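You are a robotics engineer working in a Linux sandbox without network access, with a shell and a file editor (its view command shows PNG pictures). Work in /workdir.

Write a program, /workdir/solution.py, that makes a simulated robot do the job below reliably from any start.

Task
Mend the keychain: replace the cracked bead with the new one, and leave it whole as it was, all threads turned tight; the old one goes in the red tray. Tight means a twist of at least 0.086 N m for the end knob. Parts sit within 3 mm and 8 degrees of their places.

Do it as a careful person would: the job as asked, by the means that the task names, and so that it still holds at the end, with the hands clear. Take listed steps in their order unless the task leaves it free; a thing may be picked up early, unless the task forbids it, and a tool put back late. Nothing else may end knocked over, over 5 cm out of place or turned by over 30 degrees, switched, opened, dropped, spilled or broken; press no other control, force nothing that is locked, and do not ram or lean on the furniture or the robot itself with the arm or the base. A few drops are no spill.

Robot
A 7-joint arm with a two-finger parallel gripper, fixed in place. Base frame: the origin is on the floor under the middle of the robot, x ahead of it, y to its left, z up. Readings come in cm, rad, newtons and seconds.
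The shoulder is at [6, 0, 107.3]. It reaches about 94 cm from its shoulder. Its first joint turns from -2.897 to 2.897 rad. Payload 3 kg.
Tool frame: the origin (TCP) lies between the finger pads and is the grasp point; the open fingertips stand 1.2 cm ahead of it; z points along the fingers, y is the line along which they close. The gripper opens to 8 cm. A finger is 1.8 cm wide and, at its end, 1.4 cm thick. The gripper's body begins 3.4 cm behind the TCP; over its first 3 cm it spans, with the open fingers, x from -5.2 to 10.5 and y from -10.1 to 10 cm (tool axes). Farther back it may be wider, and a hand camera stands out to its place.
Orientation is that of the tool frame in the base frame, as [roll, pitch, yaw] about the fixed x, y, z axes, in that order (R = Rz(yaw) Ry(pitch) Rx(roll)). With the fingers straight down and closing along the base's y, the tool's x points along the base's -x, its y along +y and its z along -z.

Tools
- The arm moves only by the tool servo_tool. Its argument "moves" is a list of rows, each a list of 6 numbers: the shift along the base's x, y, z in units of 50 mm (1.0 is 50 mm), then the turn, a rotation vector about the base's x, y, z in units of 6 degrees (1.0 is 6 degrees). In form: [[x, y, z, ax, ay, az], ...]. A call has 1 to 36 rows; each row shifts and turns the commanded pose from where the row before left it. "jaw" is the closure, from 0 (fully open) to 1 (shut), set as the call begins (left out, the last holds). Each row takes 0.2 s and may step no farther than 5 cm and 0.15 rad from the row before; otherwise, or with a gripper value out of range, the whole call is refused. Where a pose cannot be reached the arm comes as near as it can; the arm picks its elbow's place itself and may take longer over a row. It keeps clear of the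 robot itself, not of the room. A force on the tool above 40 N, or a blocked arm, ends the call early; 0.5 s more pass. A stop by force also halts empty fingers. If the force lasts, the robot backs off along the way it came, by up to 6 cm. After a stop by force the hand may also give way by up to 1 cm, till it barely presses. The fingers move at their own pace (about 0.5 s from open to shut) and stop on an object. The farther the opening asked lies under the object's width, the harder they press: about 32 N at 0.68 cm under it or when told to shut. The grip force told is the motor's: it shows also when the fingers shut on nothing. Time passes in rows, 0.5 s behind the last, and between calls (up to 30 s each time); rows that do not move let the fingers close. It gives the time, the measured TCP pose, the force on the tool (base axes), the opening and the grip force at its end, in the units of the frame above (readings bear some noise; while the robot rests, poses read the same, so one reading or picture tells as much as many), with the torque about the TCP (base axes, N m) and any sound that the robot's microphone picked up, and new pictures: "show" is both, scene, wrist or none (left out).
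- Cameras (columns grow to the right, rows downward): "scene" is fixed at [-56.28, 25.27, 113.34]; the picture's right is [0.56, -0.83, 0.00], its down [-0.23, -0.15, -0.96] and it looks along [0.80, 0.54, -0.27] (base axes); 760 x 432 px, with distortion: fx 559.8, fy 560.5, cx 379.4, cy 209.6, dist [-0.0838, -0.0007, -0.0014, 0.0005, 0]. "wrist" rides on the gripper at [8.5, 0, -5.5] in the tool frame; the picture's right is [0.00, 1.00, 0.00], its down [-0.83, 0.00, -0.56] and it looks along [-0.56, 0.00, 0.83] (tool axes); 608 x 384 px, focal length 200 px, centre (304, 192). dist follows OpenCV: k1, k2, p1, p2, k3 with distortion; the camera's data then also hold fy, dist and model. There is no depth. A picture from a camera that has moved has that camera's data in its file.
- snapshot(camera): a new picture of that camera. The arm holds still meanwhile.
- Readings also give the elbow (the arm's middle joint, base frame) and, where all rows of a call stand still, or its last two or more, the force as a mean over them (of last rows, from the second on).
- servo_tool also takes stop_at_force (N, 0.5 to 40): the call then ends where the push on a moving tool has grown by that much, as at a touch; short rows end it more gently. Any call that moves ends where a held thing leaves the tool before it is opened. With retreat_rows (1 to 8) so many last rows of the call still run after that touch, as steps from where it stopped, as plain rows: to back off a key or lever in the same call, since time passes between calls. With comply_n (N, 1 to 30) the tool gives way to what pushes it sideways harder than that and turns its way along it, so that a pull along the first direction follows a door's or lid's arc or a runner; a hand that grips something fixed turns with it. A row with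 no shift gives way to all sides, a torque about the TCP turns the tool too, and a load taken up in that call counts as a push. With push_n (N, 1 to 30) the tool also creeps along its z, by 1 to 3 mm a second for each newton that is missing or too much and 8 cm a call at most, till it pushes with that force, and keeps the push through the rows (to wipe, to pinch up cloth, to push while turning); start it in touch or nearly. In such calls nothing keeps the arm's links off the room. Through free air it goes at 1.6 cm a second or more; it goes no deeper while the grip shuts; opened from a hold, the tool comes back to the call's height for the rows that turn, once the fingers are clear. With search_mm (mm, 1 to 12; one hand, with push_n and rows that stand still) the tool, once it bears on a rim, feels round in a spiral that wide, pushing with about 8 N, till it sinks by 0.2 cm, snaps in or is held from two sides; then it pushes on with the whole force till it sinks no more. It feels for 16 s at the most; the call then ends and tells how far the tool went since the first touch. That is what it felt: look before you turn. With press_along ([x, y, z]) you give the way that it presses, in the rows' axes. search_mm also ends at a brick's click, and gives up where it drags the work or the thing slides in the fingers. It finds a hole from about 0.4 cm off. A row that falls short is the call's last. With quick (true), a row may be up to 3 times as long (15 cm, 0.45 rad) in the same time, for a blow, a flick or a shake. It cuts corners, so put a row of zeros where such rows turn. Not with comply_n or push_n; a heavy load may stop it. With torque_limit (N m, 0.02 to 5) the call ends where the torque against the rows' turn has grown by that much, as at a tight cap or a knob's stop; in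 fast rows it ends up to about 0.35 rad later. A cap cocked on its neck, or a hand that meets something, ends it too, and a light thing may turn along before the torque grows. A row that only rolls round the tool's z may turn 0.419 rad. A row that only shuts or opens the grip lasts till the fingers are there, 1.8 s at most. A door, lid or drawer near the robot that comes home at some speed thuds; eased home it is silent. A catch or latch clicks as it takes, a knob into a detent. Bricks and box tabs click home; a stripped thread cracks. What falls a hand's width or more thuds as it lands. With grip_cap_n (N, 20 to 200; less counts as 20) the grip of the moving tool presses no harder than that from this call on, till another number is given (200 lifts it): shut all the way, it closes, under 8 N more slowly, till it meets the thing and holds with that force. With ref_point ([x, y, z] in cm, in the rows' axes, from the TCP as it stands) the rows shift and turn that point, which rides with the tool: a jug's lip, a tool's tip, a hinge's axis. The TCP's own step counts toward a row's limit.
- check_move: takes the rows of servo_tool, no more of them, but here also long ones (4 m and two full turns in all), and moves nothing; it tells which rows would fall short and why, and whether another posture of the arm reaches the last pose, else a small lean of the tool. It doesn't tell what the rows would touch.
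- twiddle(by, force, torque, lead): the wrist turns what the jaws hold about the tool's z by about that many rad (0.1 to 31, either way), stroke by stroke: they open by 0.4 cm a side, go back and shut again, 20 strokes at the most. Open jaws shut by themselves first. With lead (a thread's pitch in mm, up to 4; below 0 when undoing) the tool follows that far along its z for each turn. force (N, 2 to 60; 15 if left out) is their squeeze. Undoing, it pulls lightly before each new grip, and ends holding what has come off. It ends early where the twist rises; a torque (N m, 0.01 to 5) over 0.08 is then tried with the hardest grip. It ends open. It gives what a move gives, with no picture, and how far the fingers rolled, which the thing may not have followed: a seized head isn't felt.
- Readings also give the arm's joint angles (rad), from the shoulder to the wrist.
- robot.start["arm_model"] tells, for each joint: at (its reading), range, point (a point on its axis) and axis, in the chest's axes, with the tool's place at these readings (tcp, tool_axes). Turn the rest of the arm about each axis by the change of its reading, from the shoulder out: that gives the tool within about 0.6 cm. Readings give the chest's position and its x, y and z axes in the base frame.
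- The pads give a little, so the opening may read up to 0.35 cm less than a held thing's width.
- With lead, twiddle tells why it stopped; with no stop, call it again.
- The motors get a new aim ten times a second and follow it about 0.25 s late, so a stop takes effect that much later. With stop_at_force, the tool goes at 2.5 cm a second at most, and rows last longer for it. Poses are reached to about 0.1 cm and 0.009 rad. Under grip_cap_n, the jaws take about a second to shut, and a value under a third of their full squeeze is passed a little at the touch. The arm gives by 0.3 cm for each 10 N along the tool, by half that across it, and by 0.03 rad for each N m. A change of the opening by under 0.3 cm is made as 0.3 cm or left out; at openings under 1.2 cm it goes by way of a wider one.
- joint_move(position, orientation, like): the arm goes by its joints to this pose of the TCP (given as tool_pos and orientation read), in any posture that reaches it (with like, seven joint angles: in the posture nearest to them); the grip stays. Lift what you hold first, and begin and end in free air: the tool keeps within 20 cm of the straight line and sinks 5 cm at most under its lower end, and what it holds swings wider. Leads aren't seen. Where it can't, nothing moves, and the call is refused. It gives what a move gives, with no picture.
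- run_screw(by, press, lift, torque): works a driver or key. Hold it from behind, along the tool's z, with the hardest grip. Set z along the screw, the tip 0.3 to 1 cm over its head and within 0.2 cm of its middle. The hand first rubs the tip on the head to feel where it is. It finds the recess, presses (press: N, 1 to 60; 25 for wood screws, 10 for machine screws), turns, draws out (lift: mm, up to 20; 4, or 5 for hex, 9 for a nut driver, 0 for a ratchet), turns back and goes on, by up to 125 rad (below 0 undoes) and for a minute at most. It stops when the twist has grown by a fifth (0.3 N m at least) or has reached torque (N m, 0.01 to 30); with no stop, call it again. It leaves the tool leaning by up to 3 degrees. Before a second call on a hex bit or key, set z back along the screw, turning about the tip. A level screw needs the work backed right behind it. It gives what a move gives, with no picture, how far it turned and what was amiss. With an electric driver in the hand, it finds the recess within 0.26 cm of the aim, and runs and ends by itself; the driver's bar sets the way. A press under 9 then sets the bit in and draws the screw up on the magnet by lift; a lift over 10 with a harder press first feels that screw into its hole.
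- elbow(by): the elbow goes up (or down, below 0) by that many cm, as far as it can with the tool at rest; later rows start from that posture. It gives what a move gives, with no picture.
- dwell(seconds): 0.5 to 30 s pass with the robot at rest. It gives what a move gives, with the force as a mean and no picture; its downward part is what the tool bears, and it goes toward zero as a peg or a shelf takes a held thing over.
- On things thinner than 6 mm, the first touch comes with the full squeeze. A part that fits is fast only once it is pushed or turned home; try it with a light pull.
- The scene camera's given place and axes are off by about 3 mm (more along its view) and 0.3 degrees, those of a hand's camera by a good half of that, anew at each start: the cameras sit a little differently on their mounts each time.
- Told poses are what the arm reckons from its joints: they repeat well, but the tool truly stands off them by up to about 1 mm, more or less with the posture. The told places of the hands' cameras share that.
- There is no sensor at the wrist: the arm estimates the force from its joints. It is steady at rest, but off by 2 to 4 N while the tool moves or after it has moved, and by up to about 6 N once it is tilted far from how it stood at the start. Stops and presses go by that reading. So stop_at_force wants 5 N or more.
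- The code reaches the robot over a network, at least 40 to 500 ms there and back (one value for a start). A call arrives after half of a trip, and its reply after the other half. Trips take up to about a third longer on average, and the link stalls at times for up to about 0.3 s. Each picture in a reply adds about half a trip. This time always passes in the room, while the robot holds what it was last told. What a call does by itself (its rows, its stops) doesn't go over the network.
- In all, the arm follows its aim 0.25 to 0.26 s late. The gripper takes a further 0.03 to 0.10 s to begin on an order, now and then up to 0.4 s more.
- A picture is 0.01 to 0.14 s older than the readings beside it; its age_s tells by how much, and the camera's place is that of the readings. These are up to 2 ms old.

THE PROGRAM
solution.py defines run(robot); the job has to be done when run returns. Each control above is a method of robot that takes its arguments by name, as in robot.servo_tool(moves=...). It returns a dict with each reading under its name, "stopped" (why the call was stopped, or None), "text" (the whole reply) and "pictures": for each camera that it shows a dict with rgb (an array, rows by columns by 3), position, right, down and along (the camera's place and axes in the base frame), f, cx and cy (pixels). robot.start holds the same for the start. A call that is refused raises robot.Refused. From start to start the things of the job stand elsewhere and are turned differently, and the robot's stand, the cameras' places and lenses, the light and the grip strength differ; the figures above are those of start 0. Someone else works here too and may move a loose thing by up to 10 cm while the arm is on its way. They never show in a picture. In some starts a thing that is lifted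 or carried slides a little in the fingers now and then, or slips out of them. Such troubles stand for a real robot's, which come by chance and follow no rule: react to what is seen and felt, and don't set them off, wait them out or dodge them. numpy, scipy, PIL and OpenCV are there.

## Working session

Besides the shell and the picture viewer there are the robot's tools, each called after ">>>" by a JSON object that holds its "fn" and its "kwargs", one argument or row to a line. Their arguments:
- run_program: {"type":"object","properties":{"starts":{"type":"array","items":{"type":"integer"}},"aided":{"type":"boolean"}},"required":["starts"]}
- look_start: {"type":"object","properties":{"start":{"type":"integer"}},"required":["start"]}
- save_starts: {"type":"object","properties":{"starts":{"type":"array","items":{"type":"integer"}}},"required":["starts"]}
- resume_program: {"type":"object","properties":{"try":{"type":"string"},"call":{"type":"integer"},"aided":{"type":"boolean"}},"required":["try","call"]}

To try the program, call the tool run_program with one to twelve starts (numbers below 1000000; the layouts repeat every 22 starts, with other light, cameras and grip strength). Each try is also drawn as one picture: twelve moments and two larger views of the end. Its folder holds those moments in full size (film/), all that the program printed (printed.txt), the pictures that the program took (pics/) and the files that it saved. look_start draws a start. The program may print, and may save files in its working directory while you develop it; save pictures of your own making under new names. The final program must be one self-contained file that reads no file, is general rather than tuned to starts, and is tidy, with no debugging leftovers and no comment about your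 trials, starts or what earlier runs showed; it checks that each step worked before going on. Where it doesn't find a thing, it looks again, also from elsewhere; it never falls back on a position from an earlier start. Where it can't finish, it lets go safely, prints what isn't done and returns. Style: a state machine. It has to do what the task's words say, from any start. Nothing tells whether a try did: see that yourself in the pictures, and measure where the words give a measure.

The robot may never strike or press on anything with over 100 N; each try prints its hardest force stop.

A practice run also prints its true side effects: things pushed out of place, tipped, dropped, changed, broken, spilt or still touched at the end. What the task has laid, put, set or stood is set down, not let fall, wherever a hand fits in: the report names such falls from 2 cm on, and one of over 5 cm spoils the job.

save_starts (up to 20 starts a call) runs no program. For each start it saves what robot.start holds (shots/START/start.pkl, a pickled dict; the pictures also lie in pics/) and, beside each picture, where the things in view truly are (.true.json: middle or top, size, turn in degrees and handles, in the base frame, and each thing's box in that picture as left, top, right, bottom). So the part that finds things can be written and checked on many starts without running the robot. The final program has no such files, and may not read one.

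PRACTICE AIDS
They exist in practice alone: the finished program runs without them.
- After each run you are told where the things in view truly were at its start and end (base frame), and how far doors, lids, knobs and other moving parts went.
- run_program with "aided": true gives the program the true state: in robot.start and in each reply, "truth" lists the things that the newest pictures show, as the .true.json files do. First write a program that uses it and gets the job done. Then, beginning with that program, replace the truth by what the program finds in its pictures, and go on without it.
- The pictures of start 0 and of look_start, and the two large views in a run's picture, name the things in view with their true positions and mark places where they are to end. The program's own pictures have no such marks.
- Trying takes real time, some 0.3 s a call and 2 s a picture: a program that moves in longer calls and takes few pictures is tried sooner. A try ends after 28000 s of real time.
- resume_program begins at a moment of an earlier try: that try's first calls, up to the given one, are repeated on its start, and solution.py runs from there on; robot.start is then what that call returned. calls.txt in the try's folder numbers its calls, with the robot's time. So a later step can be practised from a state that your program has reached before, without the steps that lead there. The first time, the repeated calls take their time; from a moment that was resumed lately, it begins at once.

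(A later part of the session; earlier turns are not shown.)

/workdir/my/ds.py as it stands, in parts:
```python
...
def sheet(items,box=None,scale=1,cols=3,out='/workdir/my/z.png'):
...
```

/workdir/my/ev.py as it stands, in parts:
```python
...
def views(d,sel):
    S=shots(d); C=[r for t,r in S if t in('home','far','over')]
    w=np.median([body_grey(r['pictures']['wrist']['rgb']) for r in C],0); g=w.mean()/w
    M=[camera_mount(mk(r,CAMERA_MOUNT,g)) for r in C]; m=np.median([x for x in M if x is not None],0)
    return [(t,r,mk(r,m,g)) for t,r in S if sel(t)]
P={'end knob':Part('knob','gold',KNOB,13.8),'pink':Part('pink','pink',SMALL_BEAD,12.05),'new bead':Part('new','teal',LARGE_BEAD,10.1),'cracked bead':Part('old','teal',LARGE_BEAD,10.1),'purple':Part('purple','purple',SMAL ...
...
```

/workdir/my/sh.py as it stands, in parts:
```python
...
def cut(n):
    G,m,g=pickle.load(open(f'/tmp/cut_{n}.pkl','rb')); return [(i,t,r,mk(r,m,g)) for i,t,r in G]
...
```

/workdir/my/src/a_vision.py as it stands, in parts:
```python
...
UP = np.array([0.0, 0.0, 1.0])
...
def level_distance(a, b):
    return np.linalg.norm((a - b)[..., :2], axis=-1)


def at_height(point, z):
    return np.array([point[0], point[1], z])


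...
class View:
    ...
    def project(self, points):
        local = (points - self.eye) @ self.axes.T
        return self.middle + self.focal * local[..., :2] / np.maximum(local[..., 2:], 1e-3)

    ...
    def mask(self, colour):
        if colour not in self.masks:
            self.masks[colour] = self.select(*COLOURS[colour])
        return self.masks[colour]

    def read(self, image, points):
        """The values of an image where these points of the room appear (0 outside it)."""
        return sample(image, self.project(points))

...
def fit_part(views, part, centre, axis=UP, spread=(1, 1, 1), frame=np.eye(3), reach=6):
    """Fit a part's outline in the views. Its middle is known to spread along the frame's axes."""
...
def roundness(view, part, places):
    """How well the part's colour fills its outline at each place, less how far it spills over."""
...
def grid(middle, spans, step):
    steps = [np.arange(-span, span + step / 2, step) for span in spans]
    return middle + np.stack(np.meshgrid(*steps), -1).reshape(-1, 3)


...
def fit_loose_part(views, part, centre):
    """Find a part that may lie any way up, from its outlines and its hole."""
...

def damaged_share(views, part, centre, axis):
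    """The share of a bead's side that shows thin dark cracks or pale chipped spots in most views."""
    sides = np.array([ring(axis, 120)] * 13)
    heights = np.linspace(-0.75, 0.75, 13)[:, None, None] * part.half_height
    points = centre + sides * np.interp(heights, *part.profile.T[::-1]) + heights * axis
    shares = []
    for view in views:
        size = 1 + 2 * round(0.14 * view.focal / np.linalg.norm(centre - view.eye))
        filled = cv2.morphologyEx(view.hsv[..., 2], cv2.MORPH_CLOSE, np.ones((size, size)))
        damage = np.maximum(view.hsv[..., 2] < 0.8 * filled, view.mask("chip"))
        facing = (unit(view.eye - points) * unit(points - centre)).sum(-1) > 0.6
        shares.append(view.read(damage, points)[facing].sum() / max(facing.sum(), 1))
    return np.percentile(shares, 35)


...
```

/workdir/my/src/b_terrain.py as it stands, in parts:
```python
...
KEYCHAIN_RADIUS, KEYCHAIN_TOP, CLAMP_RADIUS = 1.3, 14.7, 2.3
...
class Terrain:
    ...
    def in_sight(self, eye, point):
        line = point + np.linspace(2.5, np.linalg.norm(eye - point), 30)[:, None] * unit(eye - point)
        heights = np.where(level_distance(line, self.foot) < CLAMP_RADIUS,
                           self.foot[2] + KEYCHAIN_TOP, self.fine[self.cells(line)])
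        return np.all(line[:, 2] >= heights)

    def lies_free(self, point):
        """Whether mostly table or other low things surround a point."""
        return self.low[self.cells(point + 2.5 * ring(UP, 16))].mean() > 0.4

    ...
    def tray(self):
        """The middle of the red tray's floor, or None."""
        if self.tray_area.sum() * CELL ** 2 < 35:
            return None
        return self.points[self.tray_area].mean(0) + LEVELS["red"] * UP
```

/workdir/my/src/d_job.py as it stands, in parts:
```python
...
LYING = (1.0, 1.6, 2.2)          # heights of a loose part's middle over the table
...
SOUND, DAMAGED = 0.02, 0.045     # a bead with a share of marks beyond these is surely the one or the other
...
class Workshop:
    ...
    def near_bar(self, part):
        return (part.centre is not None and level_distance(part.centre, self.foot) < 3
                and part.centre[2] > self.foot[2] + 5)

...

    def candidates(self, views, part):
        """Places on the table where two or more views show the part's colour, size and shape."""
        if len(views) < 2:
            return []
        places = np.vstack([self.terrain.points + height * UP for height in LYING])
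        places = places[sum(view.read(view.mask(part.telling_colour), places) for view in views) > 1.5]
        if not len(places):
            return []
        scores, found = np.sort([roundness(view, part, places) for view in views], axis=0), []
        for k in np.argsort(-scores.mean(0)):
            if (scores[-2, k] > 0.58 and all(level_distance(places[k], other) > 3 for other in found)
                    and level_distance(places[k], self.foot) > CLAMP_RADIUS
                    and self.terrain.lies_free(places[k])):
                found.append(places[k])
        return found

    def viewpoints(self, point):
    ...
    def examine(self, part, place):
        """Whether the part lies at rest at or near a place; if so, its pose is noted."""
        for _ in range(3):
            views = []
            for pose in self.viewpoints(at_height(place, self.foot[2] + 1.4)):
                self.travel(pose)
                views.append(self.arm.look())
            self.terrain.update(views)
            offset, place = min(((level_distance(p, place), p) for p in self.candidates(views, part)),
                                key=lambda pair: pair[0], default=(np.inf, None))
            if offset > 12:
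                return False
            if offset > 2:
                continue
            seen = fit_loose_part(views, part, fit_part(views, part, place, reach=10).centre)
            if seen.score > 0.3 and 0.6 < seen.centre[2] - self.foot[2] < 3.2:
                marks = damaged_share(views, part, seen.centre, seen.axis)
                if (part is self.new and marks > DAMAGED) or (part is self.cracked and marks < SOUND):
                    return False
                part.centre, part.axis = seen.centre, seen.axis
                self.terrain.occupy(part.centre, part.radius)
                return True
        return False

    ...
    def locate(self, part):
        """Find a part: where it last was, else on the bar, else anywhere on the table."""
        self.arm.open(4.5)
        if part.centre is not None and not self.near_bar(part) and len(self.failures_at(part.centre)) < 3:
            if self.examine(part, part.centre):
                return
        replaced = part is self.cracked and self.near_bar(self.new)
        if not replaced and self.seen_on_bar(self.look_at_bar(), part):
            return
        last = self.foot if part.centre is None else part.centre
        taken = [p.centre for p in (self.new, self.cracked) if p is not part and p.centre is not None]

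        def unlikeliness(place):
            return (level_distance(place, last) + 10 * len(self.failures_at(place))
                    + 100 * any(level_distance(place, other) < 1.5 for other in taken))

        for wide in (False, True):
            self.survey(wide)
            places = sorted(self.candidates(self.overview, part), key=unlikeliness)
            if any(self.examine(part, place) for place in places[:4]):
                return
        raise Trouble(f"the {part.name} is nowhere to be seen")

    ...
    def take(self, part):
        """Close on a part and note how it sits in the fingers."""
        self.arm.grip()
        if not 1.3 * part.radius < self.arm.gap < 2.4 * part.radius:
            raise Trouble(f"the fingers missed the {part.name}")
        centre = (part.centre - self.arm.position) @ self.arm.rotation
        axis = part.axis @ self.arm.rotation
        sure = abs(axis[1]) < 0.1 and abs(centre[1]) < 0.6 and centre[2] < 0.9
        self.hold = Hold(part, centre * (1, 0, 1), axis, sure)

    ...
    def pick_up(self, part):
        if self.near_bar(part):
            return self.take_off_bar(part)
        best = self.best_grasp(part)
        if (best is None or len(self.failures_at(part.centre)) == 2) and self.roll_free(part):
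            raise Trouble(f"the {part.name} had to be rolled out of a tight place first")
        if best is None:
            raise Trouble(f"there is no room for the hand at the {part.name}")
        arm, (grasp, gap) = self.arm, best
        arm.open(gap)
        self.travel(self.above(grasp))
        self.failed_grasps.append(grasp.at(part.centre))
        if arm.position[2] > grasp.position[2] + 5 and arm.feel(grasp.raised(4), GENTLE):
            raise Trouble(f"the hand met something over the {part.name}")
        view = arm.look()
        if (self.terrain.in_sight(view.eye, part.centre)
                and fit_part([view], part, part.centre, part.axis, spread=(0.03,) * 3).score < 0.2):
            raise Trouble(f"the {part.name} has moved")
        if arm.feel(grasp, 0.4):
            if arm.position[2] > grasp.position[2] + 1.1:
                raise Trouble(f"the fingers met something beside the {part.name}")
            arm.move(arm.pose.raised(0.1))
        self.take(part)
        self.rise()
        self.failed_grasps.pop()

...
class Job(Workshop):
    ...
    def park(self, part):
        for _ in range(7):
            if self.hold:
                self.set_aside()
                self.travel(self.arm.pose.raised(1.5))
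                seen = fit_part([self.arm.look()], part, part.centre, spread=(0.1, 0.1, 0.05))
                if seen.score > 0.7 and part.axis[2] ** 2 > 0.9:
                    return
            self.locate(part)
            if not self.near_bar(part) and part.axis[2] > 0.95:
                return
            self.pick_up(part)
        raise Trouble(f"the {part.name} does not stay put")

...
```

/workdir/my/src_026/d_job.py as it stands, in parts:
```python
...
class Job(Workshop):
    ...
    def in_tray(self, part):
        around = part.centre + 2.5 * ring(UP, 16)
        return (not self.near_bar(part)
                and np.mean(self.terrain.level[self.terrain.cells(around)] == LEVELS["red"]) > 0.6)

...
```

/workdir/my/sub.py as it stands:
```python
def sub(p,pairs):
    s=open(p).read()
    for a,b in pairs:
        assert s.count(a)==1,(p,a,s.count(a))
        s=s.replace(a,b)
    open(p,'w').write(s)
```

```bash
cd /workdir/my; cat dev.py; cat inj_tight.py; cat inj_fall.py; cat sh.py; cat nt.sh; cat cut.py; ls; ls /tmp/*.pkl; ls ../runs 2>/dev/null | tail -30; ls ..
```

```text
# ======================= development wrapper =======================
import pickle, sys, time, traceback
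np.set_printoptions(precision=2, suppress=True, linewidth=200)
class Proxy:
    def __init__(s, robot):
        s.r = robot; s.start = robot.start; s.Refused = robot.Refused; s.log = [('start', {}, dict(robot.start))]; s.truth = {}; s.t = 0; s.out = open('notes.txt', 'w'); s.hook = None
    def say(s, *a):
        print('[%d %.0f]' % (len(s.log) - 1, s.t), *a, file=s.out, flush=True)
    def __getattr__(s, name):
        def call(**kw):
            tag = '/'.join([f.name for f in traceback.extract_stack()[:-1] if f.name not in ('run', 'wrapped', '<module>', 'servo', 'follow', 'picture', 'stand') and 'solution' in f.filename])
            if s.hook: s.hook(name, kw, tag)
            r = getattr(s.r, name)(**kw)
            s.log.append((tag, kw, dict(r))); s.t = r.get('time', s.t)
            if r.get('pictures') and r.get('truth'): s.truth = r['truth']
            snd = [l for l in r['text'].split('\n') if 'sound' in l]
            if snd or (r.get('stopped') and ('feel' not in tag or 'as much' not in r['stopped'])): s.say('  !', tag, (r.get('stopped') or '')[:70], snd, r.get('fingers rolled', ''))
            return r
        return call
def true_of(px, part, centre):
    n = 'small bead' if part.name in ('pink bead', 'purple bead') else part.name
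    L = [t for t in px.truth if t['name'] == n]
    if not L: return ''
    t = min(L, key=lambda t: np.linalg.norm(np.array(t['centre']) - centre))
    return 'err %s tilt %s yaw %s' % (centre - t['centre'], t['tilt'], t['yaw'])
def trace(px):
    def wrap(name, after):
        f = getattr(Job, name)
        def wrapped(self, *a, **k):
            r = f(self, *a, **k); m = after(self, r, *a, **k)
            if m is not None: px.say(name, m)
            return r
        setattr(Job, name, wrapped)
    tl = lambda p: round(float(np.degrees(np.arccos(np.clip(p.axis[2], -1, 1)))))
    wrap('seen_on_bar', lambda s, r, v, p, **k: f'{p.name} ' + (f'{p.centre - s.foot} {true_of(px, p, p.centre)}' if r else 'no'))
    wrap('examine', lambda s, r, p, pl: f'{p.name} at {pl} ' + (f'-> {p.centre} tilt {tl(p)} | {true_of(px, p, p.centre)}' if r else 'no'))
    wrap('pull', lambda s, r, *a: r)
    wrap('survey', lambda s, r, *a: a)
    wrap('bar_tip', lambda s, r, v: r - s.foot)
    wrap('roll_free', lambda s, r, p: str(s.terrain.way_out(p.centre)) + str(s.arm.pose[1:]))
    wrap('best_grasp', lambda s, r, p: r and f'{r[0].position - p.centre} turn {r[0].heading - azimuth(r[0].position):.2f} pitch {r[0].pitch:.2f} gap {r[1]:.1f} room {s.terrain.room(*r):.1f}')
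    wrap('free_spot', lambda s, r, p: f'{r[0]} turn {r[1] - azimuth(r[0]):.2f} pitch {p:.2f} from bar {level_distance(r[0], s.foot):.1f}')
    wrap('take', lambda s, r, p: None if len(px.log) > 3 and 'unscrew' in px.log[-1][0] else f'{p.name} {s.hold.centre} {s.hold.axis} gap {s.arm.gap}')
    wrap('check_hold', lambda s, r: f'{s.hold.centre} {true_of(px, s.hold.part, s.arm.position + s.arm.rotation @ s.hold.centre)}')
    wrap('let_go', lambda s, r: '')
    for st in list(State)[:-1]: wrap(st.name.lower(), lambda s, r: f'=> {r.name}')
    off = Job.offers
    def offers(self, *a, **k):
        for d in off(self, *a, **k):
            px.say('offer depth %.2f' % d); yield d
    Job.offers = offers
def inject(px, job): pass
def run(robot):
    px = Proxy(robot); trace(px); job = Job(px); inject(px, job)
    said = []
    globals()['print'] = lambda *a, **k: __import__('builtins').print(*a, **k) if k else (px.say('>>', *a), said.append(str(a[0])))
    try: job.run()
    except Exception:
        px.say(traceback.format_exc()); print('CRASH', traceback.format_exc()[-90:])
    finally:
        print(len(said) - 1, 'troubles;', said[-1][:80], flush=True); pickle.dump(px.log, open('log2.pkl', 'wb'))
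_grip = Arm.grip
def grip(self, force=GRIP_FORCE):
    if force == 20 and self.robot.truth:
        self.look(); self.robot.say('before twist', [t['yaw'] for t in self.robot.truth if t['name'] in ('end knob', 'keychain bar')])
    _grip(self, force)
Arm.grip = grip
ATTEMPTS = 30
SEED = 1
def inject(px, job):
    rng = np.random.default_rng(int(abs(px.start['tool_pos'][0]) * 100) + SEED); left = {job.knob: 2, job.pink: 2, job.new: 1, job.cracked: 1}
    def drop():
        T = job.terrain; h = job.hold; left[h.part] -= 1
        kind = ['corner', 'card'][left[h.part] % 2] if h.part is not job.new else 'card'
        for _ in range(200):
            if kind == 'corner':
                P = T.points[ndimage.binary_erosion(T.tray_area, iterations=2)]; d = direction(azimuth(job.foot) + np.pi / 4 + np.pi / 2 * rng.integers(4)); p = P[np.argmax(P @ d)]; z = 3.6
            else:
                v = rng.uniform(-14, 14); col = T.fine[112:150, int(100 + 2 * v)]; p = job.foot + np.array([6 + 0.5 * np.argmax(col > job.foot[2] + 2.9) - 0.9, v]) @ T.frame; z = 1.8
            pose = Pose(p + z * UP, rng.choice(headings(p, 0.1)), rng.choice([0, -0.3, -0.4]))
            if pose.reachable() and T.room(pose, 2, tight=True) > 0.5: break
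        else: return
        job.travel(job.above(pose)); job.arm.feel(pose, 0.5)
        px.say('INJECT', kind, h.part.name, T.frame @ (p - job.foot)); job.let_go(); raise Trouble('injected')
    for name in ('set_aside', 'offers', 'tray_pose'):
        def make(f):
            def g(self, *a, **k):
                if self.hold and left[self.hold.part] and self.hold.sure and abs(self.hold.axis[2]) > .95 and 'recover' not in [x.name for x in traceback.extract_stack()] and rng.random() < 0.8: drop()
                return f(self, *a, **k)
            return g
        setattr(Job, name, make(getattr(Job, name)))
ATTEMPTS = 30
SEED = 2
def inject(px, job):
    rng = np.random.default_rng(int(abs(px.start['tool_pos'][0]) * 100) + SEED); left = {job.knob: 3, job.pink: 2, job.new: 2, job.cracked: 1}
    f = Arm.servo
    def servo(self, rows, **o):
        h = job.hold; st = [x.name for x in traceback.extract_stack()]
        if h and not o and len(rows) >= 6 and left[h.part] and self.gap > 1.2 and rng.random() < (0.3 if 'travel' in st else 0.6) and 'roll' not in st:
            left[h.part] -= 1; k = int(rng.integers(1, len(rows) - 2)); f(self, rows[:k])
            px.say('INJECT fall', h.part.name, np.r_[job.terrain.frame @ (self.position - job.foot), self.position[2] - job.foot[2]])
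            f(self, rows[k:k + 3], jaw=0.5); job.let_go(); raise Trouble('injected')
        return f(self, rows, **o)
    Arm.servo = servo
from ev import *
def cut(n):
    G,m,g=pickle.load(open(f'/tmp/cut_{n}.pkl','rb')); return [(i,t,r,mk(r,m,g)) for i,t,r in G]
if __name__=='__main__':
    it=[]
    for n in sys.argv[1:]:
        it+=[(f'{n[4:]} {i}',r['pictures']['wrist']['rgb']) for i,t,r,v in cut(n)]
    sheet(it,box=(124,0,484,260),cols=4)
#!/bin/bash
# nt.sh RUN a b [pattern]
awk -F'[][ ]' -v a=$2 -v b=$3 '$2>=a && $2<=b' /workdir/runs/$1/notes.txt | grep -v "seen_on_bar\|let_go\|=> \|pull \|bar_tip\|check_hold\|free_spot" | grep "${4:-.}" | sed 's/Trying to [^:]*://; s/np.float64//g; s/ \+/ /g; s/examine //; s/best_grasp/BG/' | cut -c1-${5:-135}
"""cut.py RUN name:a-b ...  -> /tmp/cut_RUN_name.pkl with (replies, tags, mount, gains, foot)"""
from lg import *
import lg
d=sys.argv[1]; L=log2(d); lg.log2=lambda d_:L
m,g=cal2(d)
foot=None
for s in sys.argv[2:]:
    n,r=s.split(':'); a,b=map(int,r.split('-'))
    G=[(i,t,r) for i,t,r in pics(d,a,b)]
    pickle.dump((G,m,g),open(f'/tmp/cut_{d}_{n}.pkl','wb')); print(n,[(i,t.split('/')[-2]) for i,t,r in G])
aided.py
anom.py
build.sh
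cal.pkl
collect.py
cut.py
delta.pkl
dev.py
ds.py
ev.py
explib.py
fk.py
head.py
inj_drop.py
inj_fall.py
inj_t.py
inj_tight.py
inj_tray.py
layouts.pkl
lg.py
mont.py
nt.sh
scenes0.png
scenes1.png
sh.py
src
src_026
src_028
sub.py
t1.py
t10.py
t11.py
t12.py
t13.py
t14.py
t15.py
t16.py
t17.py
t18.py
t19.py
t2.py
t20.py
t21.py
t22.py
t23.py
t24.py
t25.py
t26.py
t27.py
t28.py
t3.py
t30.py
t31.py
t32.py
t33.py
t34.py
t35.py
t36.py
t4.py
t5.py
t6.py
t7.py
t8.py
t9.py
vis0.py
z.png
/tmp/cand_025_start0.pkl
/tmp/cand_025_start3.pkl
/tmp/cand_025_start7.pkl
/tmp/cand_026_start15.pkl
/tmp/cand_026_start29.pkl
/tmp/cand_026_start33.pkl
/tmp/cand_026_start35.pkl
/tmp/cand_027_start35.pkl
/tmp/cut_026_start15_k1.pkl
/tmp/cut_026_start15_k2.pkl
/tmp/cut_026_start15_k3.pkl
/tmp/cut_026_start15_k4.pkl
/tmp/cut_026_start15_sv.pkl
/tmp/cut_026_start29_n1.pkl
/tmp/cut_026_start29_n2.pkl
/tmp/cut_026_start29_n3.pkl
/tmp/cut_026_start29_sv.pkl
/tmp/cut_026_start29_sv1.pkl
/tmp/cut_027_start35_a.pkl
/tmp/cut_027_start35_b.pkl
/tmp/cut_027_start35_sv.pkl
/tmp/cut_028_start1_c.pkl
/tmp/cut_028_start1_card.pkl
/tmp/cut_028_start1_g.pkl
/tmp/cut_033_start51_a.pkl
/tmp/cut_033_start57_a.pkl
/tmp/cut_033_start57_s.pkl
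/tmp/cut_033_start62_a.pkl
/tmp/cut_035_start45_a.pkl
/tmp/cut_035_start45_s.pkl
/tmp/cut_035_start58_a.pkl
/tmp/cut_035_start58_b.pkl
/tmp/ex_025_start0.pkl
/tmp/ex_025_start3.pkl
/tmp/ex_025_start7.pkl
/tmp/ex_026_start15.pkl
/tmp/ex_026_start29.pkl
/tmp/ex_026_start33.pkl
/tmp/ex_026_start35.pkl
/tmp/tips_025_start0.pkl
/tmp/tips_025_start3.pkl
/tmp/tips_025_start7.pkl
/tmp/tips_026_start15.pkl
/tmp/tips_026_start29.pkl
/tmp/tips_026_start33.pkl
/tmp/tips_026_start35.pkl
026_start15
026_start29
026_start33
026_start35
027_start33
027_start35
028_start1
028_start12
028_start18
028_start2
028_start21
028_start35
029_start18
030_start18
031_start18
032_start44
032_start46
032_start50
032_start55
033_start45
033_start46
033_start51
033_start57
033_start62
033_start65
034_start57
035_start45
035_start50
035_start58
035_start59
my
pics
runs
shots
solution.py
start0
```

```bash
cd /workdir/my; cat ev.py; cat lg.py; cat t27.py; cat t23.py; cat t36.py; ./nt.sh 035_start45 0 9999 | head -60
```

```text
import sys,glob; sys.path[:0]=['/workdir/my']
from ds import *
for f in sorted(glob.glob('/workdir/my/src/[a-d]_*.py')): exec(compile(open(f).read(),f,'exec'))
np.set_printoptions(precision=2,suppress=True,linewidth=190)
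def mk(r,mount,gains): return View(r['pictures']['wrist'],np.array(r['tool_pos']),Rotation.from_euler('xyz',r['orientation']).as_matrix(),mount,gains)
def views(d,sel):
    S=shots(d); C=[r for t,r in S if t in('home','far','over')]
    w=np.median([body_grey(r['pictures']['wrist']['rgb']) for r in C],0); g=w.mean()/w
    M=[camera_mount(mk(r,CAMERA_MOUNT,g)) for r in C]; m=np.median([x for x in M if x is not None],0)
    return [(t,r,mk(r,m,g)) for t,r in S if sel(t)]
P={'end knob':Part('knob','gold',KNOB,13.8),'pink':Part('pink','pink',SMALL_BEAD,12.05),'new bead':Part('new','teal',LARGE_BEAD,10.1),'cracked bead':Part('old','teal',LARGE_BEAD,10.1),'purple':Part('purple','purple',SMALL_BEAD,5.55)}
def hmap(T,mx=8):
    h=np.clip((T.fine-T.foot[2])/mx,0,1)**.5
    im=cv2.applyColorMap((h*255).astype(np.uint8),cv2.COLORMAP_TURBO)[...,::-1].copy(); im[T.edge_room==0]=255
    return im[::-1,::-1]
from ev import *
def log2(d): return pickle.load(open(f'/workdir/runs/{d}/log2.pkl','rb'))
def pics(d,a=0,b=9999): return [(i,t,r) for i,(t,kw,r) in enumerate(log2(d)) if a<=i<=b and r.get('pictures') and 'wrist' in r['pictures']]
def cal2(d):
    C=[r for i,t,r in pics(d) if t.startswith('find') and r['finger_gap']>7.9][:7]
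    w=body_grey(C[0]['pictures']['wrist']['rgb']); g=w.mean()/w
    M=[camera_mount(mk(r,CAMERA_MOUNT,g)) for r in C]; return np.median([x for x in M if x is not None],0),g
def views2(d,a,b):
    m,g=cal2(d); return [(i,r,mk(r,m,g)) for i,t,r in pics(d,a,b)]
if __name__=='__main__':
    d,a,b=sys.argv[1],int(sys.argv[2]),int(sys.argv[3])
    box=tuple(map(int,sys.argv[4].split(','))) if len(sys.argv)>4 else None
    L=[(f'{i} '+'/'.join(t.split('/')[-3:]),r['pictures']['wrist']['rgb']) for i,t,r in pics(d,a,b)]
    sheet(L,box=box,scale=float(sys.argv[5]) if len(sys.argv)>5 else 1,cols=int(sys.argv[6]) if len(sys.argv)>6 else 3)
from sh import *
import lg,time
class FR: start={'finger_gap':8,'tool_pos':[0,0,0],'orientation':[0,0,0]}
d=sys.argv[1]; L=lg.log2(d); lg.log2=lambda d_:L
m,g=lg.cal2(d); PIC=lg.pics(d)
bar=[tr(r,'keychain bar') for i,t,r in PIC if tr(r,'keychain bar')][0]
J=Job(FR); J.foot=at_height(bar['centre'],74.0)
G=[];cur=[]
for i,t,r in PIC+[(1e9,'',None)]:
    k=t.split('/')[-2] if '/' in t else ''
    if cur and (k!=cur[-1][3] or i-cur[-1][0]>3 or len(cur)==4):
        if len(cur)==4: G.append(cur)
        cur=[]
    if k in('examine','views_from_above'): cur.append((i,t,r,k))
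n=0;tt=0;errs=[]
for c in G:
    V=[mk(r,m,g) for i,t,r,k in c]
    if J.terrain is None: J.terrain=Terrain(J.foot,V[-1]); J.terrain.update(V)
    for p,names in ((J.knob,['end knob']),(J.pink,['pink']),(J.new,['new bead','cracked bead'])):
        T=[np.array(x['centre']) for n_ in names for i,t,r,k in c for x in [tr(r,n_)] if x and x['centre'][2]<77.5]
        t0=time.time(); C=J.candidates(V,p); tt=max(tt,time.time()-t0)
        for pl in C:
            e=min([np.linalg.norm(pl-t) for t in T],default=9)
            if e>2: print(d,c[0][0],c[0][3],p.colour,'false %.1f'%e,pl-J.foot)
        for t in {tuple(t) for t in T}:
            t=np.array(t); near=max(level_distance(np.array(r['tool_pos']),t) for i,_,r,k in c)<7.5
            if c[0][3]!='examine' or near:
                n+=1; e=min([np.linalg.norm(pl-t) for pl in C],default=9)
                if e>1.5: print(d,c[0][0],c[0][3],p.colour,'MISSED',t-J.foot,e)
                elif near:
                    pl=min(C,key=lambda q:np.linalg.norm(q-t)); s=fit_loose_part(V,p,fit_part(V,p,pl,reach=10).centre); errs.append((np.linalg.norm(s.centre-t),s.score))
print(d,n,'time',round(tt,2),'max err, min score',np.max(errs,0)[0].round(2),np.min(errs,0)[1].round(2))
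from ev import *
def true_axis(t):
    return None
res=[]
for f in sorted(glob.glob('/tmp/ex_*.pkl')):
    keep,m,g=pickle.load(open(f,'rb'))
    for c,who in keep:
        T=[tr(r,who) for i,t,r in c if tr(r,who)]
        if len(T)<3 or np.ptp([t['centre'] for t in T],axis=0).max()>0.15: continue
        C=np.array(T[-1]['centre'])
        if max(level_distance(np.array(r['tool_pos']),C) for i,t,r in c)>9: continue
        V=[mk(r,m,g) for i,t,r in c]; p=P[who]
        centre=likeliest(V,p,grid(at_height(C+[.7,-.5,0],75.6),(2.5,2.5,1),0.2))
        s=fit_loose_part(V,p,fit_part(V,p,centre,reach=10).centre)
        tilt=np.degrees(np.arccos(s.axis[2])); tt=T[-1]['tilt']
        if p.reversible: tt=min(tt,180-tt)
        res.append((f[11:-4],c[0][0],who[:3],s.score,np.linalg.norm(s.centre-C),abs(tilt-tt),tt))
for r in res:
    if r[3]<0.5 or r[4]>0.22 or r[5]>12: print(*r[:3],'score %.2f err %.2f tilt err %.0f of %.0f'%r[3:])
A=np.array([r[3:] for r in res]); print(len(A),'score pct',np.percentile(A[:,0],[0,5,50]),'err',np.percentile(A[:,1],[50,95,100]),'tilt bad',(A[:,2]>12).sum())
from sh import *
C=cut('033_start57_a'); foot=np.array([52.05,56.15,73.97])
E1=[v for i,t,r,v in C if i<160]; E2=[v for i,t,r,v in C if 160<i<175 and 'examine' in t]
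V=[v for i,t,r,v in cut('033_start57_s')][-4:]
T=Terrain(foot,V[-1]); T.update(V); a=hmap(T,3); a[T.tray_area[::-1,::-1]]//=2; print(T.tray(),T.tray_area.sum()/4)
T.update(E1[:2]); T.update(E1[2:]); T.update(E2); c=np.array([63.52,46.76,75.5]); T.occupy(c,1.015); b=hmap(T,3); b[T.tray_area[::-1,::-1]]//=2; print(T.tray(),T.tray_area.sum()/4)
W=Workshop.__new__(Workshop); W.failed_grasps=[]; W.foot=foot; W.terrain=T; k=P['pink']
for ax in (0,0.5,1,1.5,2,2.5):
    k.centre=c; k.axis=direction(ax); W.failed_grasps=[]; o=[]
    for _ in range(3):
        g,gap=W.best_grasp(k); W.failed_grasps.append(g.at(c)); o.append('h%.2f p%.2f g%.1f off%s'%(g.heading-np.pi/4,g.pitch,gap,((g.position-c)@T.frame.T).round(1)))
    print(ax,o)
sheet([('',a[75:125,100:165]),('',b[75:125,100:165])],scale=7,cols=2)
[18 33] survey ()
[109 206] ! unscrew/carry_off_bar/travel stopped in row 7: the held thing left the tool; the commanded pose is [] 
[109 206] >> stopped in row 7: the held thing left the tool; the commanded pose is now the measured one
[137 271] end knob at [10.94 67.18 85.94] -> [11.01 75.23 75. ] tilt 90 | err [0.01 0.03 0. ] tilt 90 yaw -7.0
[137 271] BG [-0.02 -0.21 0.51] turn -0.05 pitch -0.40 gap 3.3 room 1.2
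[144 287] take end knob [-0.06 0. 0.57] [ 0.92 0.03 -0.39] gap 1.95
[164 335] end knob at [12.53 57.13 75.06] -> [12.44 57.01 74.91] tilt 0 | err [0.04 0.01 0.01] tilt 0 yaw 64.0
[177 361] take pink bead [0.02 0. 0.41] [-0. -0. -1.] gap 1.83
[181 380] INJECT card pink bead [16.6 10.56]
[182 381] >> injected
[193 404] pink bead at [-9.53 82.58 75.47] -> [-9.41 82.89 74.93] tilt 0 | err [-0.01 -0.01 0.13] tilt 0 yaw -109.0
[205 433] take cracked bead [0.06 0. 0.37] [ 0. 0. -1.] gap 2.38
[209 447] INJECT corner cracked bead [ -5.5 -15.5]
[210 448] >> injected
[231 498] cracked bead at [17.83 62.05 77.24] -> [21.26 68.02 75.65] tilt 90 | err [-0.04 0.02 0.05] tilt 90 yaw 1.0
[231 498] BG [ 0. -0.05 0.74] turn 0.25 pitch -0.48 gap 3.9 room 7.9
[237 512] take cracked bead [ 0.27 -0. 0.6 ] [-0.89 -0.05 0.46] gap 2.46
[255 554] cracked bead at [20.49 65.16 75.87] -> [20.39 63.98 75.65] tilt 74 | err [-0.01 -0.02 0.05] tilt 90 yaw 1.0
[273 595] new bead at [-11.83 63.16 76.2 ] -> [-11.9 63.24 75.75] tilt 0 | err [-0. 0.04 0.05] tilt 0 yaw 33.0
[273 595] BG [0. 0. 0.4] turn -1.70 pitch 0.00 gap 3.9 room 7.7
[280 616] take new bead [0.03 0. 0.35] [-0. 0.01 -1. ] gap 2.46
[286 630] offer depth 0.84
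[312 683] pink bead at [-9.41 82.89 74.93] -> [-9.4 82.88 74.95] tilt 0 | err [-0. -0.02 0.15] tilt 0 yaw -109.0
[312 683] BG [-0.17 -0.51 0.5 ] turn -0.50 pitch -0.40 gap 3.4 room 0.9
[320 703] take pink bead [-0.11 0. 0.76] [-0.39 -0. -0.92] gap 1.83
[338 742] pink bead at [-12.58 75.68 74.94] -> [-12.57 75.67 74.92] tilt 0 | err [ 0.03 -0.03 0.12] tilt 0 yaw -139.0
[338 742] BG [0. 0. 0.4] turn -1.40 pitch 0.00 gap 3.4 room 6.4
[344 760] take pink bead [ 0.06 -0. 0.38] [ 0. 0. -1.] gap 1.91
[348 774] INJECT corner pink bead [ -5. -13.5]
[349 775] >> injected
[379 842] pink bead at [15.85 62.2 77.12] -> [17.71 63.95 75.39] tilt 90 | err [-0.09 -0.05 0.09] tilt 90 yaw -119.0
[379 842] BG [ 0.17 -0.12 0.63] turn 1.15 pitch -0.32 gap 3.4 room 10.9
[384 856] >> the fingers met something beside the pink bead
[404 900] pink bead at [17.71 63.95 75.39] -> [17.64 63.86 75.41] tilt 90 | err [-0.06 -0.04 0.11] tilt 90 yaw -119.0
[404 900] BG [ 0.25 -0.04 0.75] turn -1.55 pitch 0.72 gap 3.4 room 10.9
[410 919] >> the fingers met something beside the pink bead
[429 961] pink bead at [17.64 63.86 75.41] -> [17.61 63.74 75.41] tilt 90 | err [-0.09 0.04 0.11] tilt 90 yaw -119.0
[429 961] BG [ 0.04 -0.03 0.74] turn 1.15 pitch -0.48 gap 3.4 room 11.6
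[435 977] roll_free [0.97 0.26 0. ]((1.7975950241981085), (0.004000000702469165))
[435 977] >> the pink bead had to be rolled out of a tight place first
[462 1028] survey (False,)
[471 1056] pink bead at [19.67 64.06 75.6 ] -> [19.81 64.39 75.41] tilt 90 | err [ 0.01 -0.01 0.11] tilt 90 yaw -119.0
[471 1056] BG [ 0.04 -0.02 0.74] turn 1.30 pitch -0.48 gap 3.4 room 13.7
[477 1070] take pink bead [0.59 0. 1.3 ] [-0.89 -0.08 0.46] gap 1.83
[497 1115] pink bead at [21.67 55.68 75.03] -> [21.32 55.38 74.92] tilt 0 | err [ 0.02 -0.02 0.12] tilt 0 yaw 5.0
[497 1115] BG [0. 0. 0.4] turn 1.90 pitch 0.00 gap 3.4 room 14.3
[502 1130] take pink bead [0.06 0. 0.37] [ 0. 0. -1.] gap 1.83
[508 1146] offer depth 0.72
[535 1203] end knob at [12.44 57.01 74.91] -> [12.42 57. 74.94] tilt 0 | err [ 0.02 -0. 0.04] tilt 0 yaw 64.0
[535 1203] BG [0. 0. 0.4] turn 1.75 pitch 0.00 gap 3.3 room 5.3
[541 1221] take end knob [-0.07 0. 0.36] [ 0. -0. -1.] gap 1.91
[543 1225] ! screw_on/offers/offers/travel stopped in row 9: the held thing left the tool; the commanded pose is [] 
[543 1225] >> stopped in row 9: the held thing left the tool; the commanded pose is now the measured one
[564 1267] end knob at [11.59 62.88 77.65] -> [11.98 61.64 74.93] tilt 0 | err [-0.02 0.04 0.03] tilt 0 yaw 84.0
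[564 1267] BG [0. 0. 0.4] turn 1.75 pitch 0.00 gap 3.3 room 4.6
[570 1280] take end knob [-0.01 0. 0.39] [ 0. -0. -1.] gap 1.91
[573 1287] INJECT corner end knob [ 2. -17.]
[574 1288] >> injected
[593 1331] end knob at [18.88 69.54 77.2 ] no
[609 1366] survey (False,)
```

```bash
cd /workdir/my; cat > t37.py <<'E'
from sh import *
it=[]
for n in ['035_start45_a','035_start45_s','035_start58_a','035_start58_b']:
    for i,t,r,v in cut(n):
        k=tr(r,'end knob')
        if not k: print(n,i,t,'no truth'); continue
        c=np.array(k['centre']); print(n,i,t.split('/')[-2],c,k['tilt'],k['yaw'], 'round %.2f'%roundness(v,P['end knob'],c[None])[0], 'eye',(v.eye-c))
        px=v.project(c); s=v.focal/np.linalg.norm(c-v.eye); h=int(2.2*s)+2
        x,y=px.astype(int)
        if not (h<x<608-h and h<y<384-h): continue
        im=(np.clip(v.rgb,0,1)*255).astype(np.uint8)[y-h:y+h,x-h:x+h]
        m=np.dstack([v.mask('brass'),v.mask('gold'),v.mask('red')])[y-h:y+h,x-h:x+h]*255
        it.append((f'{n[9:]} {i}',np.vstack([cv2.resize(im,(150,150),interpolation=cv2.INTER_CUBIC),cv2.resize(m.astype(np.uint8),(150,150),interpolation=cv2.INTER_NEAREST)])))
sheet(it,cols=8)
E
python t37.py
```

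```text
035_start45_a 584 look_at_bar [19.3 68.3 75.4] 90 8.0 round 0.36 eye [-25.15  -5.22  21.47]
035_start45_a 587 examine [19.3 68.3 75.4] 90 8.0 round 0.44 eye [-8.5   4.06  8.82]
035_start45_a 589 examine [19.3 68.3 75.4] 90 8.0 round 0.83 eye [-0.09 -0.82  8.8 ]
035_start45_a 591 examine [19.3 68.3 75.4] 90 8.0 round 0.56 eye [9.42 1.57 6.02]
035_start45_a 593 examine [19.3 68.3 75.4] 90 8.0 round 0.34 eye [0.78 9.79 8.76]
035_start45_s 603 views_from_above [19.3 68.3 75.4] 90 8.0 round 0.09 eye [-15.99 -26.32  36.04]
035_start45_s 605 views_from_above [19.3 68.3 75.4] 90 8.0 round 0.10 eye [ -0.73 -12.41  36.08]
035_start45_s 607 views_from_above [19.3 68.3 75.4] 90 8.0 round 0.23 eye [-32.73 -14.29  36.09]
035_start45_s 609 views_from_above [19.3 68.3 75.4] 90 8.0 round 0.29 eye [-16.78 -13.32  36.1 ]
035_start58_a 555 look_at_bar [30.2 67.8 75.3] 0 -26.0 round 0.00 eye [-31.04   0.77  21.46]
035_start58_a 559 examine [30.2 67.8 75.3] 0 -26.0 round 0.53 eye [-6.92  3.91  8.63]
035_start58_a 562 examine [30.2 67.8 75.3] 0 -26.0 round 0.85 eye [-0.04 -1.74  8.73]
035_start58_a 564 examine [30.2 67.8 75.3] 0 -26.0 round 0.23 eye [ 8.78 -1.02  8.73]
035_start58_b 235 scrap/locate/examine/look no truth
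035_start58_b 237 scrap/locate/examine/look no truth
035_start58_b 239 scrap/locate/examine/look no truth
035_start58_b 241 scrap/locate/examine/look no truth
```

View /workdir/my/z.png

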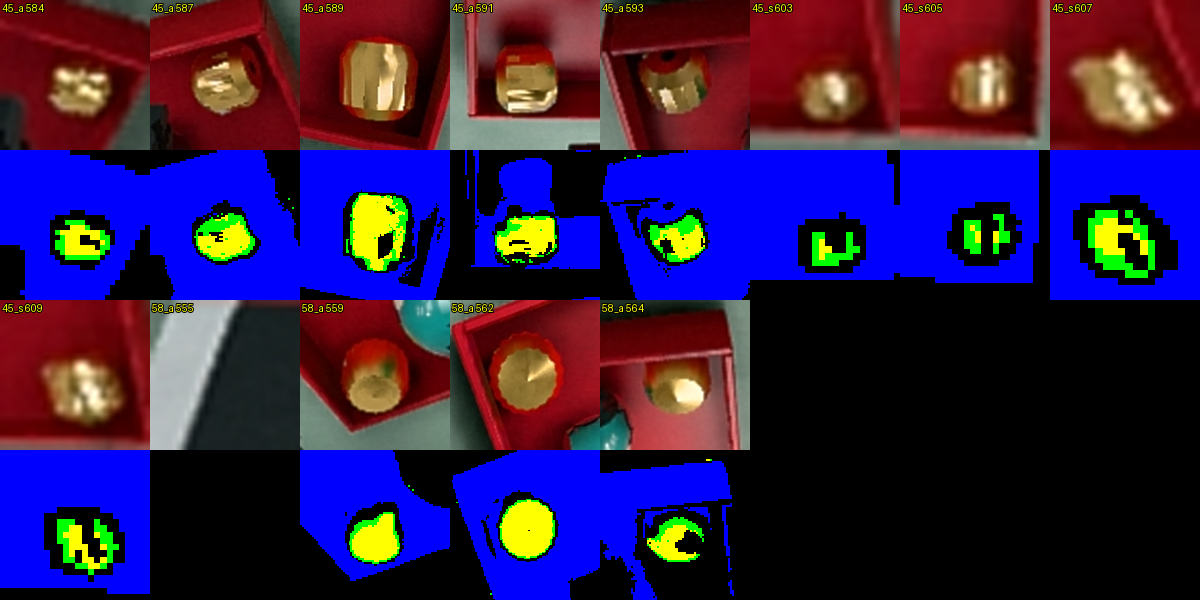

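```bash
cd /workdir/my; cat > t38.py <<'E'
from sh import *
k=P['end knob']
for n in ['035_start45_a','035_start58_a']:
    C=[x for x in cut(n) if 'examine' in x[1]]; V=[x[3] for x in C]
    t=[tr(r,'end knob') for i,_,r,v in C if tr(r,'end knob')][0]; c=np.array(t['centre']); print(n,[x[0] for x in C],c,t['tilt'])
    for dx in (0,0.2):
        places=np.vstack([grid(at_height(c+dx,74+h),(3,3,0),0.5) for h in LYING])
        places=places[sum(v.read(v.mask('brass'),places) for v in V)>1.5]
        S=np.sort([roundness(v,k,places) for v in V],axis=0); j=np.argmax(S.mean(0)); print(places[j]-c,S[:,j])
        s=fit_part(V,k,places[j],reach=10); print(' fit',s.centre-c,s.score)
        s=fit_loose_part(V,k,s.centre); print(' loose',s.centre-c,s.axis,s.score)
E
python t38.py; ./nt.sh 035_start58 500 700 | head -30
```

```text
035_start45_a [587, 589, 591, 593] [19.3 68.3 75.4] 90
[0.  0.  0.2] [0.41 0.44 0.52 0.83]
 fit [ 0.01  0.06 -0.  ] 0.296875
 loose [ 0.02  0.05 -0.  ] [0. 0. 1.] 0.3072916666666667
[0.2 0.2 0.2] [0.42 0.54 0.55 0.65]
 fit [0.01 0.06 0.  ] 0.3072916666666667
 loose [ 0.02  0.05 -0.01] [0. 0. 1.] 0.296875
035_start58_a [559, 562, 564] [30.2 67.8 75.3] 0
[0.  0.  0.3] [0.32 0.68 0.9 ]
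 fit [-0.05 -0.1  -0.02] 0.2708333333333333
 loose [-0.05 -0.1  -0.02] [0. 0. 1.] 0.2708333333333333
[-0.3  0.2  0.3] [0.47 0.51 0.69]
 fit [-0.05 -0.1  -0.02] 0.2708333333333333
 loose [-0.05 -0.1  -0.02] [0. 0. 1.] 0.2708333333333333
[510 964] end knob at [-4.78 81.38 74.86] -> [-4.7 81.4 74.86] tilt 0 | err [-0. 0. -0.04] tilt 0 yaw -178.0
[510 964] BG [-0.04 -0.18 0.56] turn -0.35 pitch -0.32 gap 3.3 room 1.4
[516 975] take end knob [0.04 0. 0.59] [-0.31 0. -0.95] gap 1.87
[533 1006] end knob at [-7.97 76.71 74.85] -> [-7.93 76.71 74.87] tilt 0 | err [-0.03 0.01 -0.03] tilt 0 yaw -179.0
[533 1006] BG [0. 0. 0.4] turn -1.40 pitch 0.00 gap 3.3 room 7.7
[540 1023] take end knob [-0.04 0. 0.38] [ 0. -0. -1.] gap 1.91
[544 1037] INJECT corner end knob [ -3.5 -24. ]
[545 1038] >> injected
[575 1094] end knob at [30.74 67.86 77.36] no
[593 1126] survey (False,)
[610 1157] survey (True,)
[610 1157] >> the end knob is nowhere to be seen
[638 1210] end knob at [30.74 67.86 77.36] no
[654 1238] survey (False,)
[671 1269] survey (True,)
[671 1269] >> the end knob is nowhere to be seen
```

```bash
cd /workdir/my; ./nt.sh 035_start58 200 300 | head -20; cat > t39.py <<'E'
from sh import *
k=P['cracked bead']
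C=cut('035_start58_b'); V=[x[3] for x in C]
print([ (i,r['tool_pos']) for i,t,r,v in C])
places=np.vstack([grid(at_height(np.array(C[1][2]['tool_pos']),74+h),(12,12,0),0.5) for h in LYING])
places=places[sum(v.read(v.mask('teal'),places) for v in V)>1.5]
S=np.sort([roundness(v,k,places) for v in V],axis=0); j=np.argmax(S.mean(0)); print(places[j],S[:,j])
s=fit_part(V,k,places[j],reach=10); print(' fit',s.centre,s.score)
s=fit_loose_part(V,k,s.centre); print(' loose',s.centre,s.axis,s.score,damaged_share(V,k,s.centre,s.axis),[damaged_share([v],k,s.centre,s.axis).round(3) for v in V])
it=[]
for v in V:
    px=v.project(s.centre); sc=v.focal/np.linalg.norm(s.centre-v.eye); h=int(2.2*sc)+2; x,y=px.astype(int)
    it.append(('',cv2.resize((np.clip(v.rgb,0,1)*255).astype(np.uint8)[max(y-h,0):y+h,x-h:x+h],(250,250),interpolation=cv2.INTER_CUBIC)))
sheet(it,cols=4)
E
python t39.py
```

```text
[218 392] cracked bead at [22.57 67.82 77.15] -> [29.11 69.33 75.56] tilt 0 | err [22.11 -2.17 -8.54] tilt 0 yaw 4.0
[218 392] BG [-0.25 0.17 0.65] turn 1.30 pitch 0.00 gap 3.9 room 14.7
[224 405] take cracked bead [0.37 0. 1.56] [ 0. -0. -1.] gap 2.34
[241 437] cracked bead at [25.59 70.21 75.57] no
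[258 466] survey (False,)
[275 502] cracked bead at [26. 70.22 75.55] -> [29.69 68.82 75.59] tilt 0 | err [22.69 -2.68 -8.51] tilt 0 yaw 4.0
[292 537] new bead at [-5.66 59.17 74.95] -> [-5.6 59.22 75.71] tilt 0 | err [0. 0.02 0.01] tilt 0 yaw 4.0
[292 537] BG [0. 0. 0.4] turn -1.70 pitch 0.00 gap 3.9 room 9.0
[297 545] take new bead [-0.09 -0. 0.47] [ 0. -0. -1.] gap 2.38
[(235, [22.14, 64.65, 78.69]), (237, [25.53, 70.16, 79.88]), (239, [24.79, 76.63, 78.63]), (241, [31.63, 67.73, 78.68])]
[26.03 70.16 75.6 ] [0.73 0.77 0.83 0.9 ]
 fit [25.59 70.2  75.6 ] 0.6614583333333334
 loose [25.59 70.2  75.6 ] [0. 0. 1.] 0.6666666666666666 0.013824681712962937 [np.float64(0.007), np.float64(0.15), np.float64(0.0), np.float64(0.239)]
```

View /workdir/my/z.png

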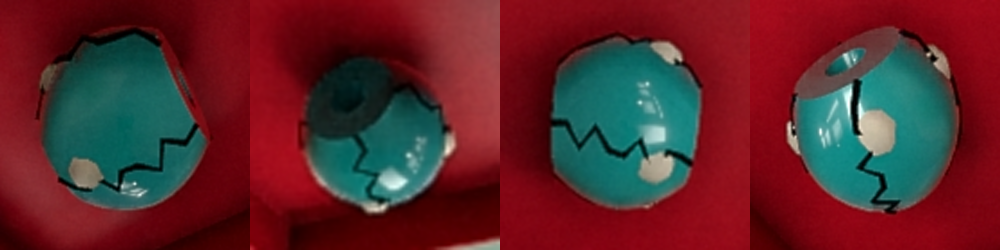

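```bash
cd /workdir/my; cp -r src src_035; cat > e1.py <<'E'
from sub import sub
sub('src/a_vision.py',[
('''def damaged_share(views, part, centre, axis):
    """The share of a bead's side that shows thin dark cracks or pale chipped spots in most views."""''',
'''def damaged_shares(views, part, centre, axis):
    """For each view, the share of a bead's side that shows thin dark cracks or pale chipped spots."""'''),
('''    return np.percentile(shares, 35)''','''    return shares'''),
])
sub('src/d_job.py',[
('''    def candidates(self, views, part):
        """Places on the table where two or more views show the part's colour, size and shape."""
        if len(views) < 2:
            return []
        places = np.vstack([self.terrain.points + height * UP for height in LYING])
        places = places[sum(view.read(view.mask(part.telling_colour), places) for view in views) > 1.5]
        if not len(places):
            return []
        scores, found = np.sort([roundness(view, part, places) for view in views], axis=0), []
        for k in np.argsort(-scores.mean(0)):
            if (scores[-2, k] > 0.58 and all(level_distance(places[k], other) > 3 for other in found)
                    and level_distance(places[k], self.foot) > CLAMP_RADIUS
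                    and self.terrain.lies_free(places[k])):
                found.append(places[k])
        return found
''','''    def clarity(self, part, place):
        """How much of a part shows in its own colour: in the tray, the knob's sides mirror the red."""
        return 0.5 if part is self.knob and self.terrain.in_tray(place) else 1.0

    def candidates(self, views, part):
        """Places on the table where two or more views show the part's colour, size and shape."""
        places = np.vstack([self.terrain.points + height * UP for height in LYING])
        showing = sum(view.read(view.mask(part.telling_colour), places) for view in views) > 1.5
        if not np.any(showing):
            return []
        places, found = places[showing], []
        scores = np.sort([roundness(view, part, places) for view in views], axis=0)
        for k in np.argsort(-scores.mean(0)):
            place = places[k]
            if (scores[-2, k] > 0.58 * self.clarity(part, place) and self.terrain.lies_free(place)
                    and level_distance(place, self.foot) > CLAMP_RADIUS
                    and all(level_distance(place, other) > 3 for other in found)):
                found.append(place)
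        return found
'''),
('''            if seen.score > 0.3 and 0.6 < seen.centre[2] - self.foot[2] < 3.2:
                marks = damaged_share(views, part, seen.centre, seen.axis)
                if (part is self.new and marks > DAMAGED) or (part is self.cracked and marks < SOUND):
                    return False
''','''            if seen.score > 0.3 * self.clarity(part, place) and 0.6 < seen.centre[2] - self.foot[2] < 3.2:
                few, many = np.percentile(damaged_shares(views, part, seen.centre, seen.axis), (35, 65))
                if (part is self.new and few > DAMAGED) or (part is self.cracked and many < SOUND):
                    return False
'''),
('''            places = sorted(self.candidates(self.overview, part), key=unlikeliness)
            if any(self.examine(part, place) for place in places[:4]):
                return
''','''            places = sorted(self.candidates(self.overview, part), key=unlikeliness)[:4]
            if any(self.examine(part, place) for place in places + [self.terrain.tray()] if place is not None):
                return
'''),
('''        sure = abs(axis[1]) < 0.1 and abs(centre[1]) < 0.6 and centre[2] < 0.9
''','''        square = abs(axis[1]) < 0.1 and abs(centre[1]) < 0.6 and centre[2] < 0.9
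        sure = square and self.clarity(part, part.centre) == 1
'''),
('''        if (self.terrain.in_sight(view.eye, part.centre)
                and fit_part([view], part, part.centre, part.axis, spread=(0.03,) * 3).score < 0.2):
''','''        seen = fit_part([view], part, part.centre, part.axis, spread=(0.03,) * 3)
        if self.terrain.in_sight(view.eye, part.centre) and seen.score < 0.2 * self.clarity(part, part.centre) ** 2:
'''),
('''            if not self.near_bar(part) and part.axis[2] > 0.95:
''','''            if not self.near_bar(part) and not self.terrain.in_tray(part.centre) and part.axis[2] > 0.95:
'''),
])
E
python e1.py; grep -n "damaged_share" *.py | head; sed -i 's/^SEED = 1/SEED = 1/' inj_tight.py; cat inj_tray.py; ./build.sh dev inj_tight.py; grep -n "" ../runs/035_start45/calls.txt | sed -n '572,576p'; grep -n "" ../runs/035_start58/calls.txt | sed -n '543,547p'; cat inj_t.py
```

```text
e1.py:3:('''def damaged_share(views, part, centre, axis):
e1.py:5:'''def damaged_shares(views, part, centre, axis):
e1.py:46:                marks = damaged_share(views, part, seen.centre, seen.axis)
e1.py:50:                few, many = np.percentile(damaged_shares(views, part, seen.centre, seen.axis), (35, 65))
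t15.py:4:    vs=[v for i,r,v in views2(d,a,b)]; s=fit_loose_part(vs,p,np.array(c)); print(d,c,round(damaged_share(vs,p,s.centre,s.axis),4),[round(float(damaged_share([v],p,s.centre,s.axis)),3) for v in vs])
t15.py:11:        o.append(damaged_share(vs,p,s.centre,s.axis))
t22.py:21:    print(d[4:],c[0][0],who[:3],'%.2f'%s.score,s.centre-T[-1]['centre'],'%.3f'%damaged_share(V,p,s.centre,s.axis),np.round(np.sort([damaged_share([v],p,s.centre,s.axis) for v in V])*100,1))
t39.py:9:s=fit_loose_part(V,k,s.centre); print(' loose',s.centre,s.axis,s.score,damaged_share(V,k,s.centre,s.axis),[damaged_share([v],k,s.centre,s.axis).round(3) for v in V])
def inject(px, job):
    f = Job.lower_onto; n = [0]
    def w(self, ground, heading, pitch):
        if self.hold.part is self.cracked and not n[0]:
            n[0] = 1; self.arm.move(self.arm.pose.raised(2)); px.say('INJECT fall in tray'); self.let_go(); self.arm.stand(); self.arm.stand(); raise Trouble('injected')
        return f(self, ground, heading, pitch)
    Job.lower_onto = w
1581 ../solution.py
572:572 1285.3 s servo_tool
573:573 1286.6 s servo_tool
574:574 1287.9 s servo_tool
575:575 1289.5 s servo_tool
576:576 1290.8 s servo_tool
543:543 1035.5 s servo_tool
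544:544 1036.7 s servo_tool
545:545 1037.7 s servo_tool
546:546 1038.7 s servo_tool
547:547 1039.8 s servo_tool
def inject(px, job):
    def run():
        a = job.arm; a.balance_white(); job.foot = np.array([52.05, 56.15, 73.97]); job.survey(); a.open(4.5)
        job.pink.centre = np.array([63.5, 46.7, 75.5])
        for k in range(6):
            try:
                job.locate(job.pink)
                if k == 0: job.roll_free(job.pink); continue
                job.pick_up(job.pink); job.set_aside(); break
            except Trouble as t: print('T', t); job.recover()
        job.withdraw(); print('end')
    job.run = run
```

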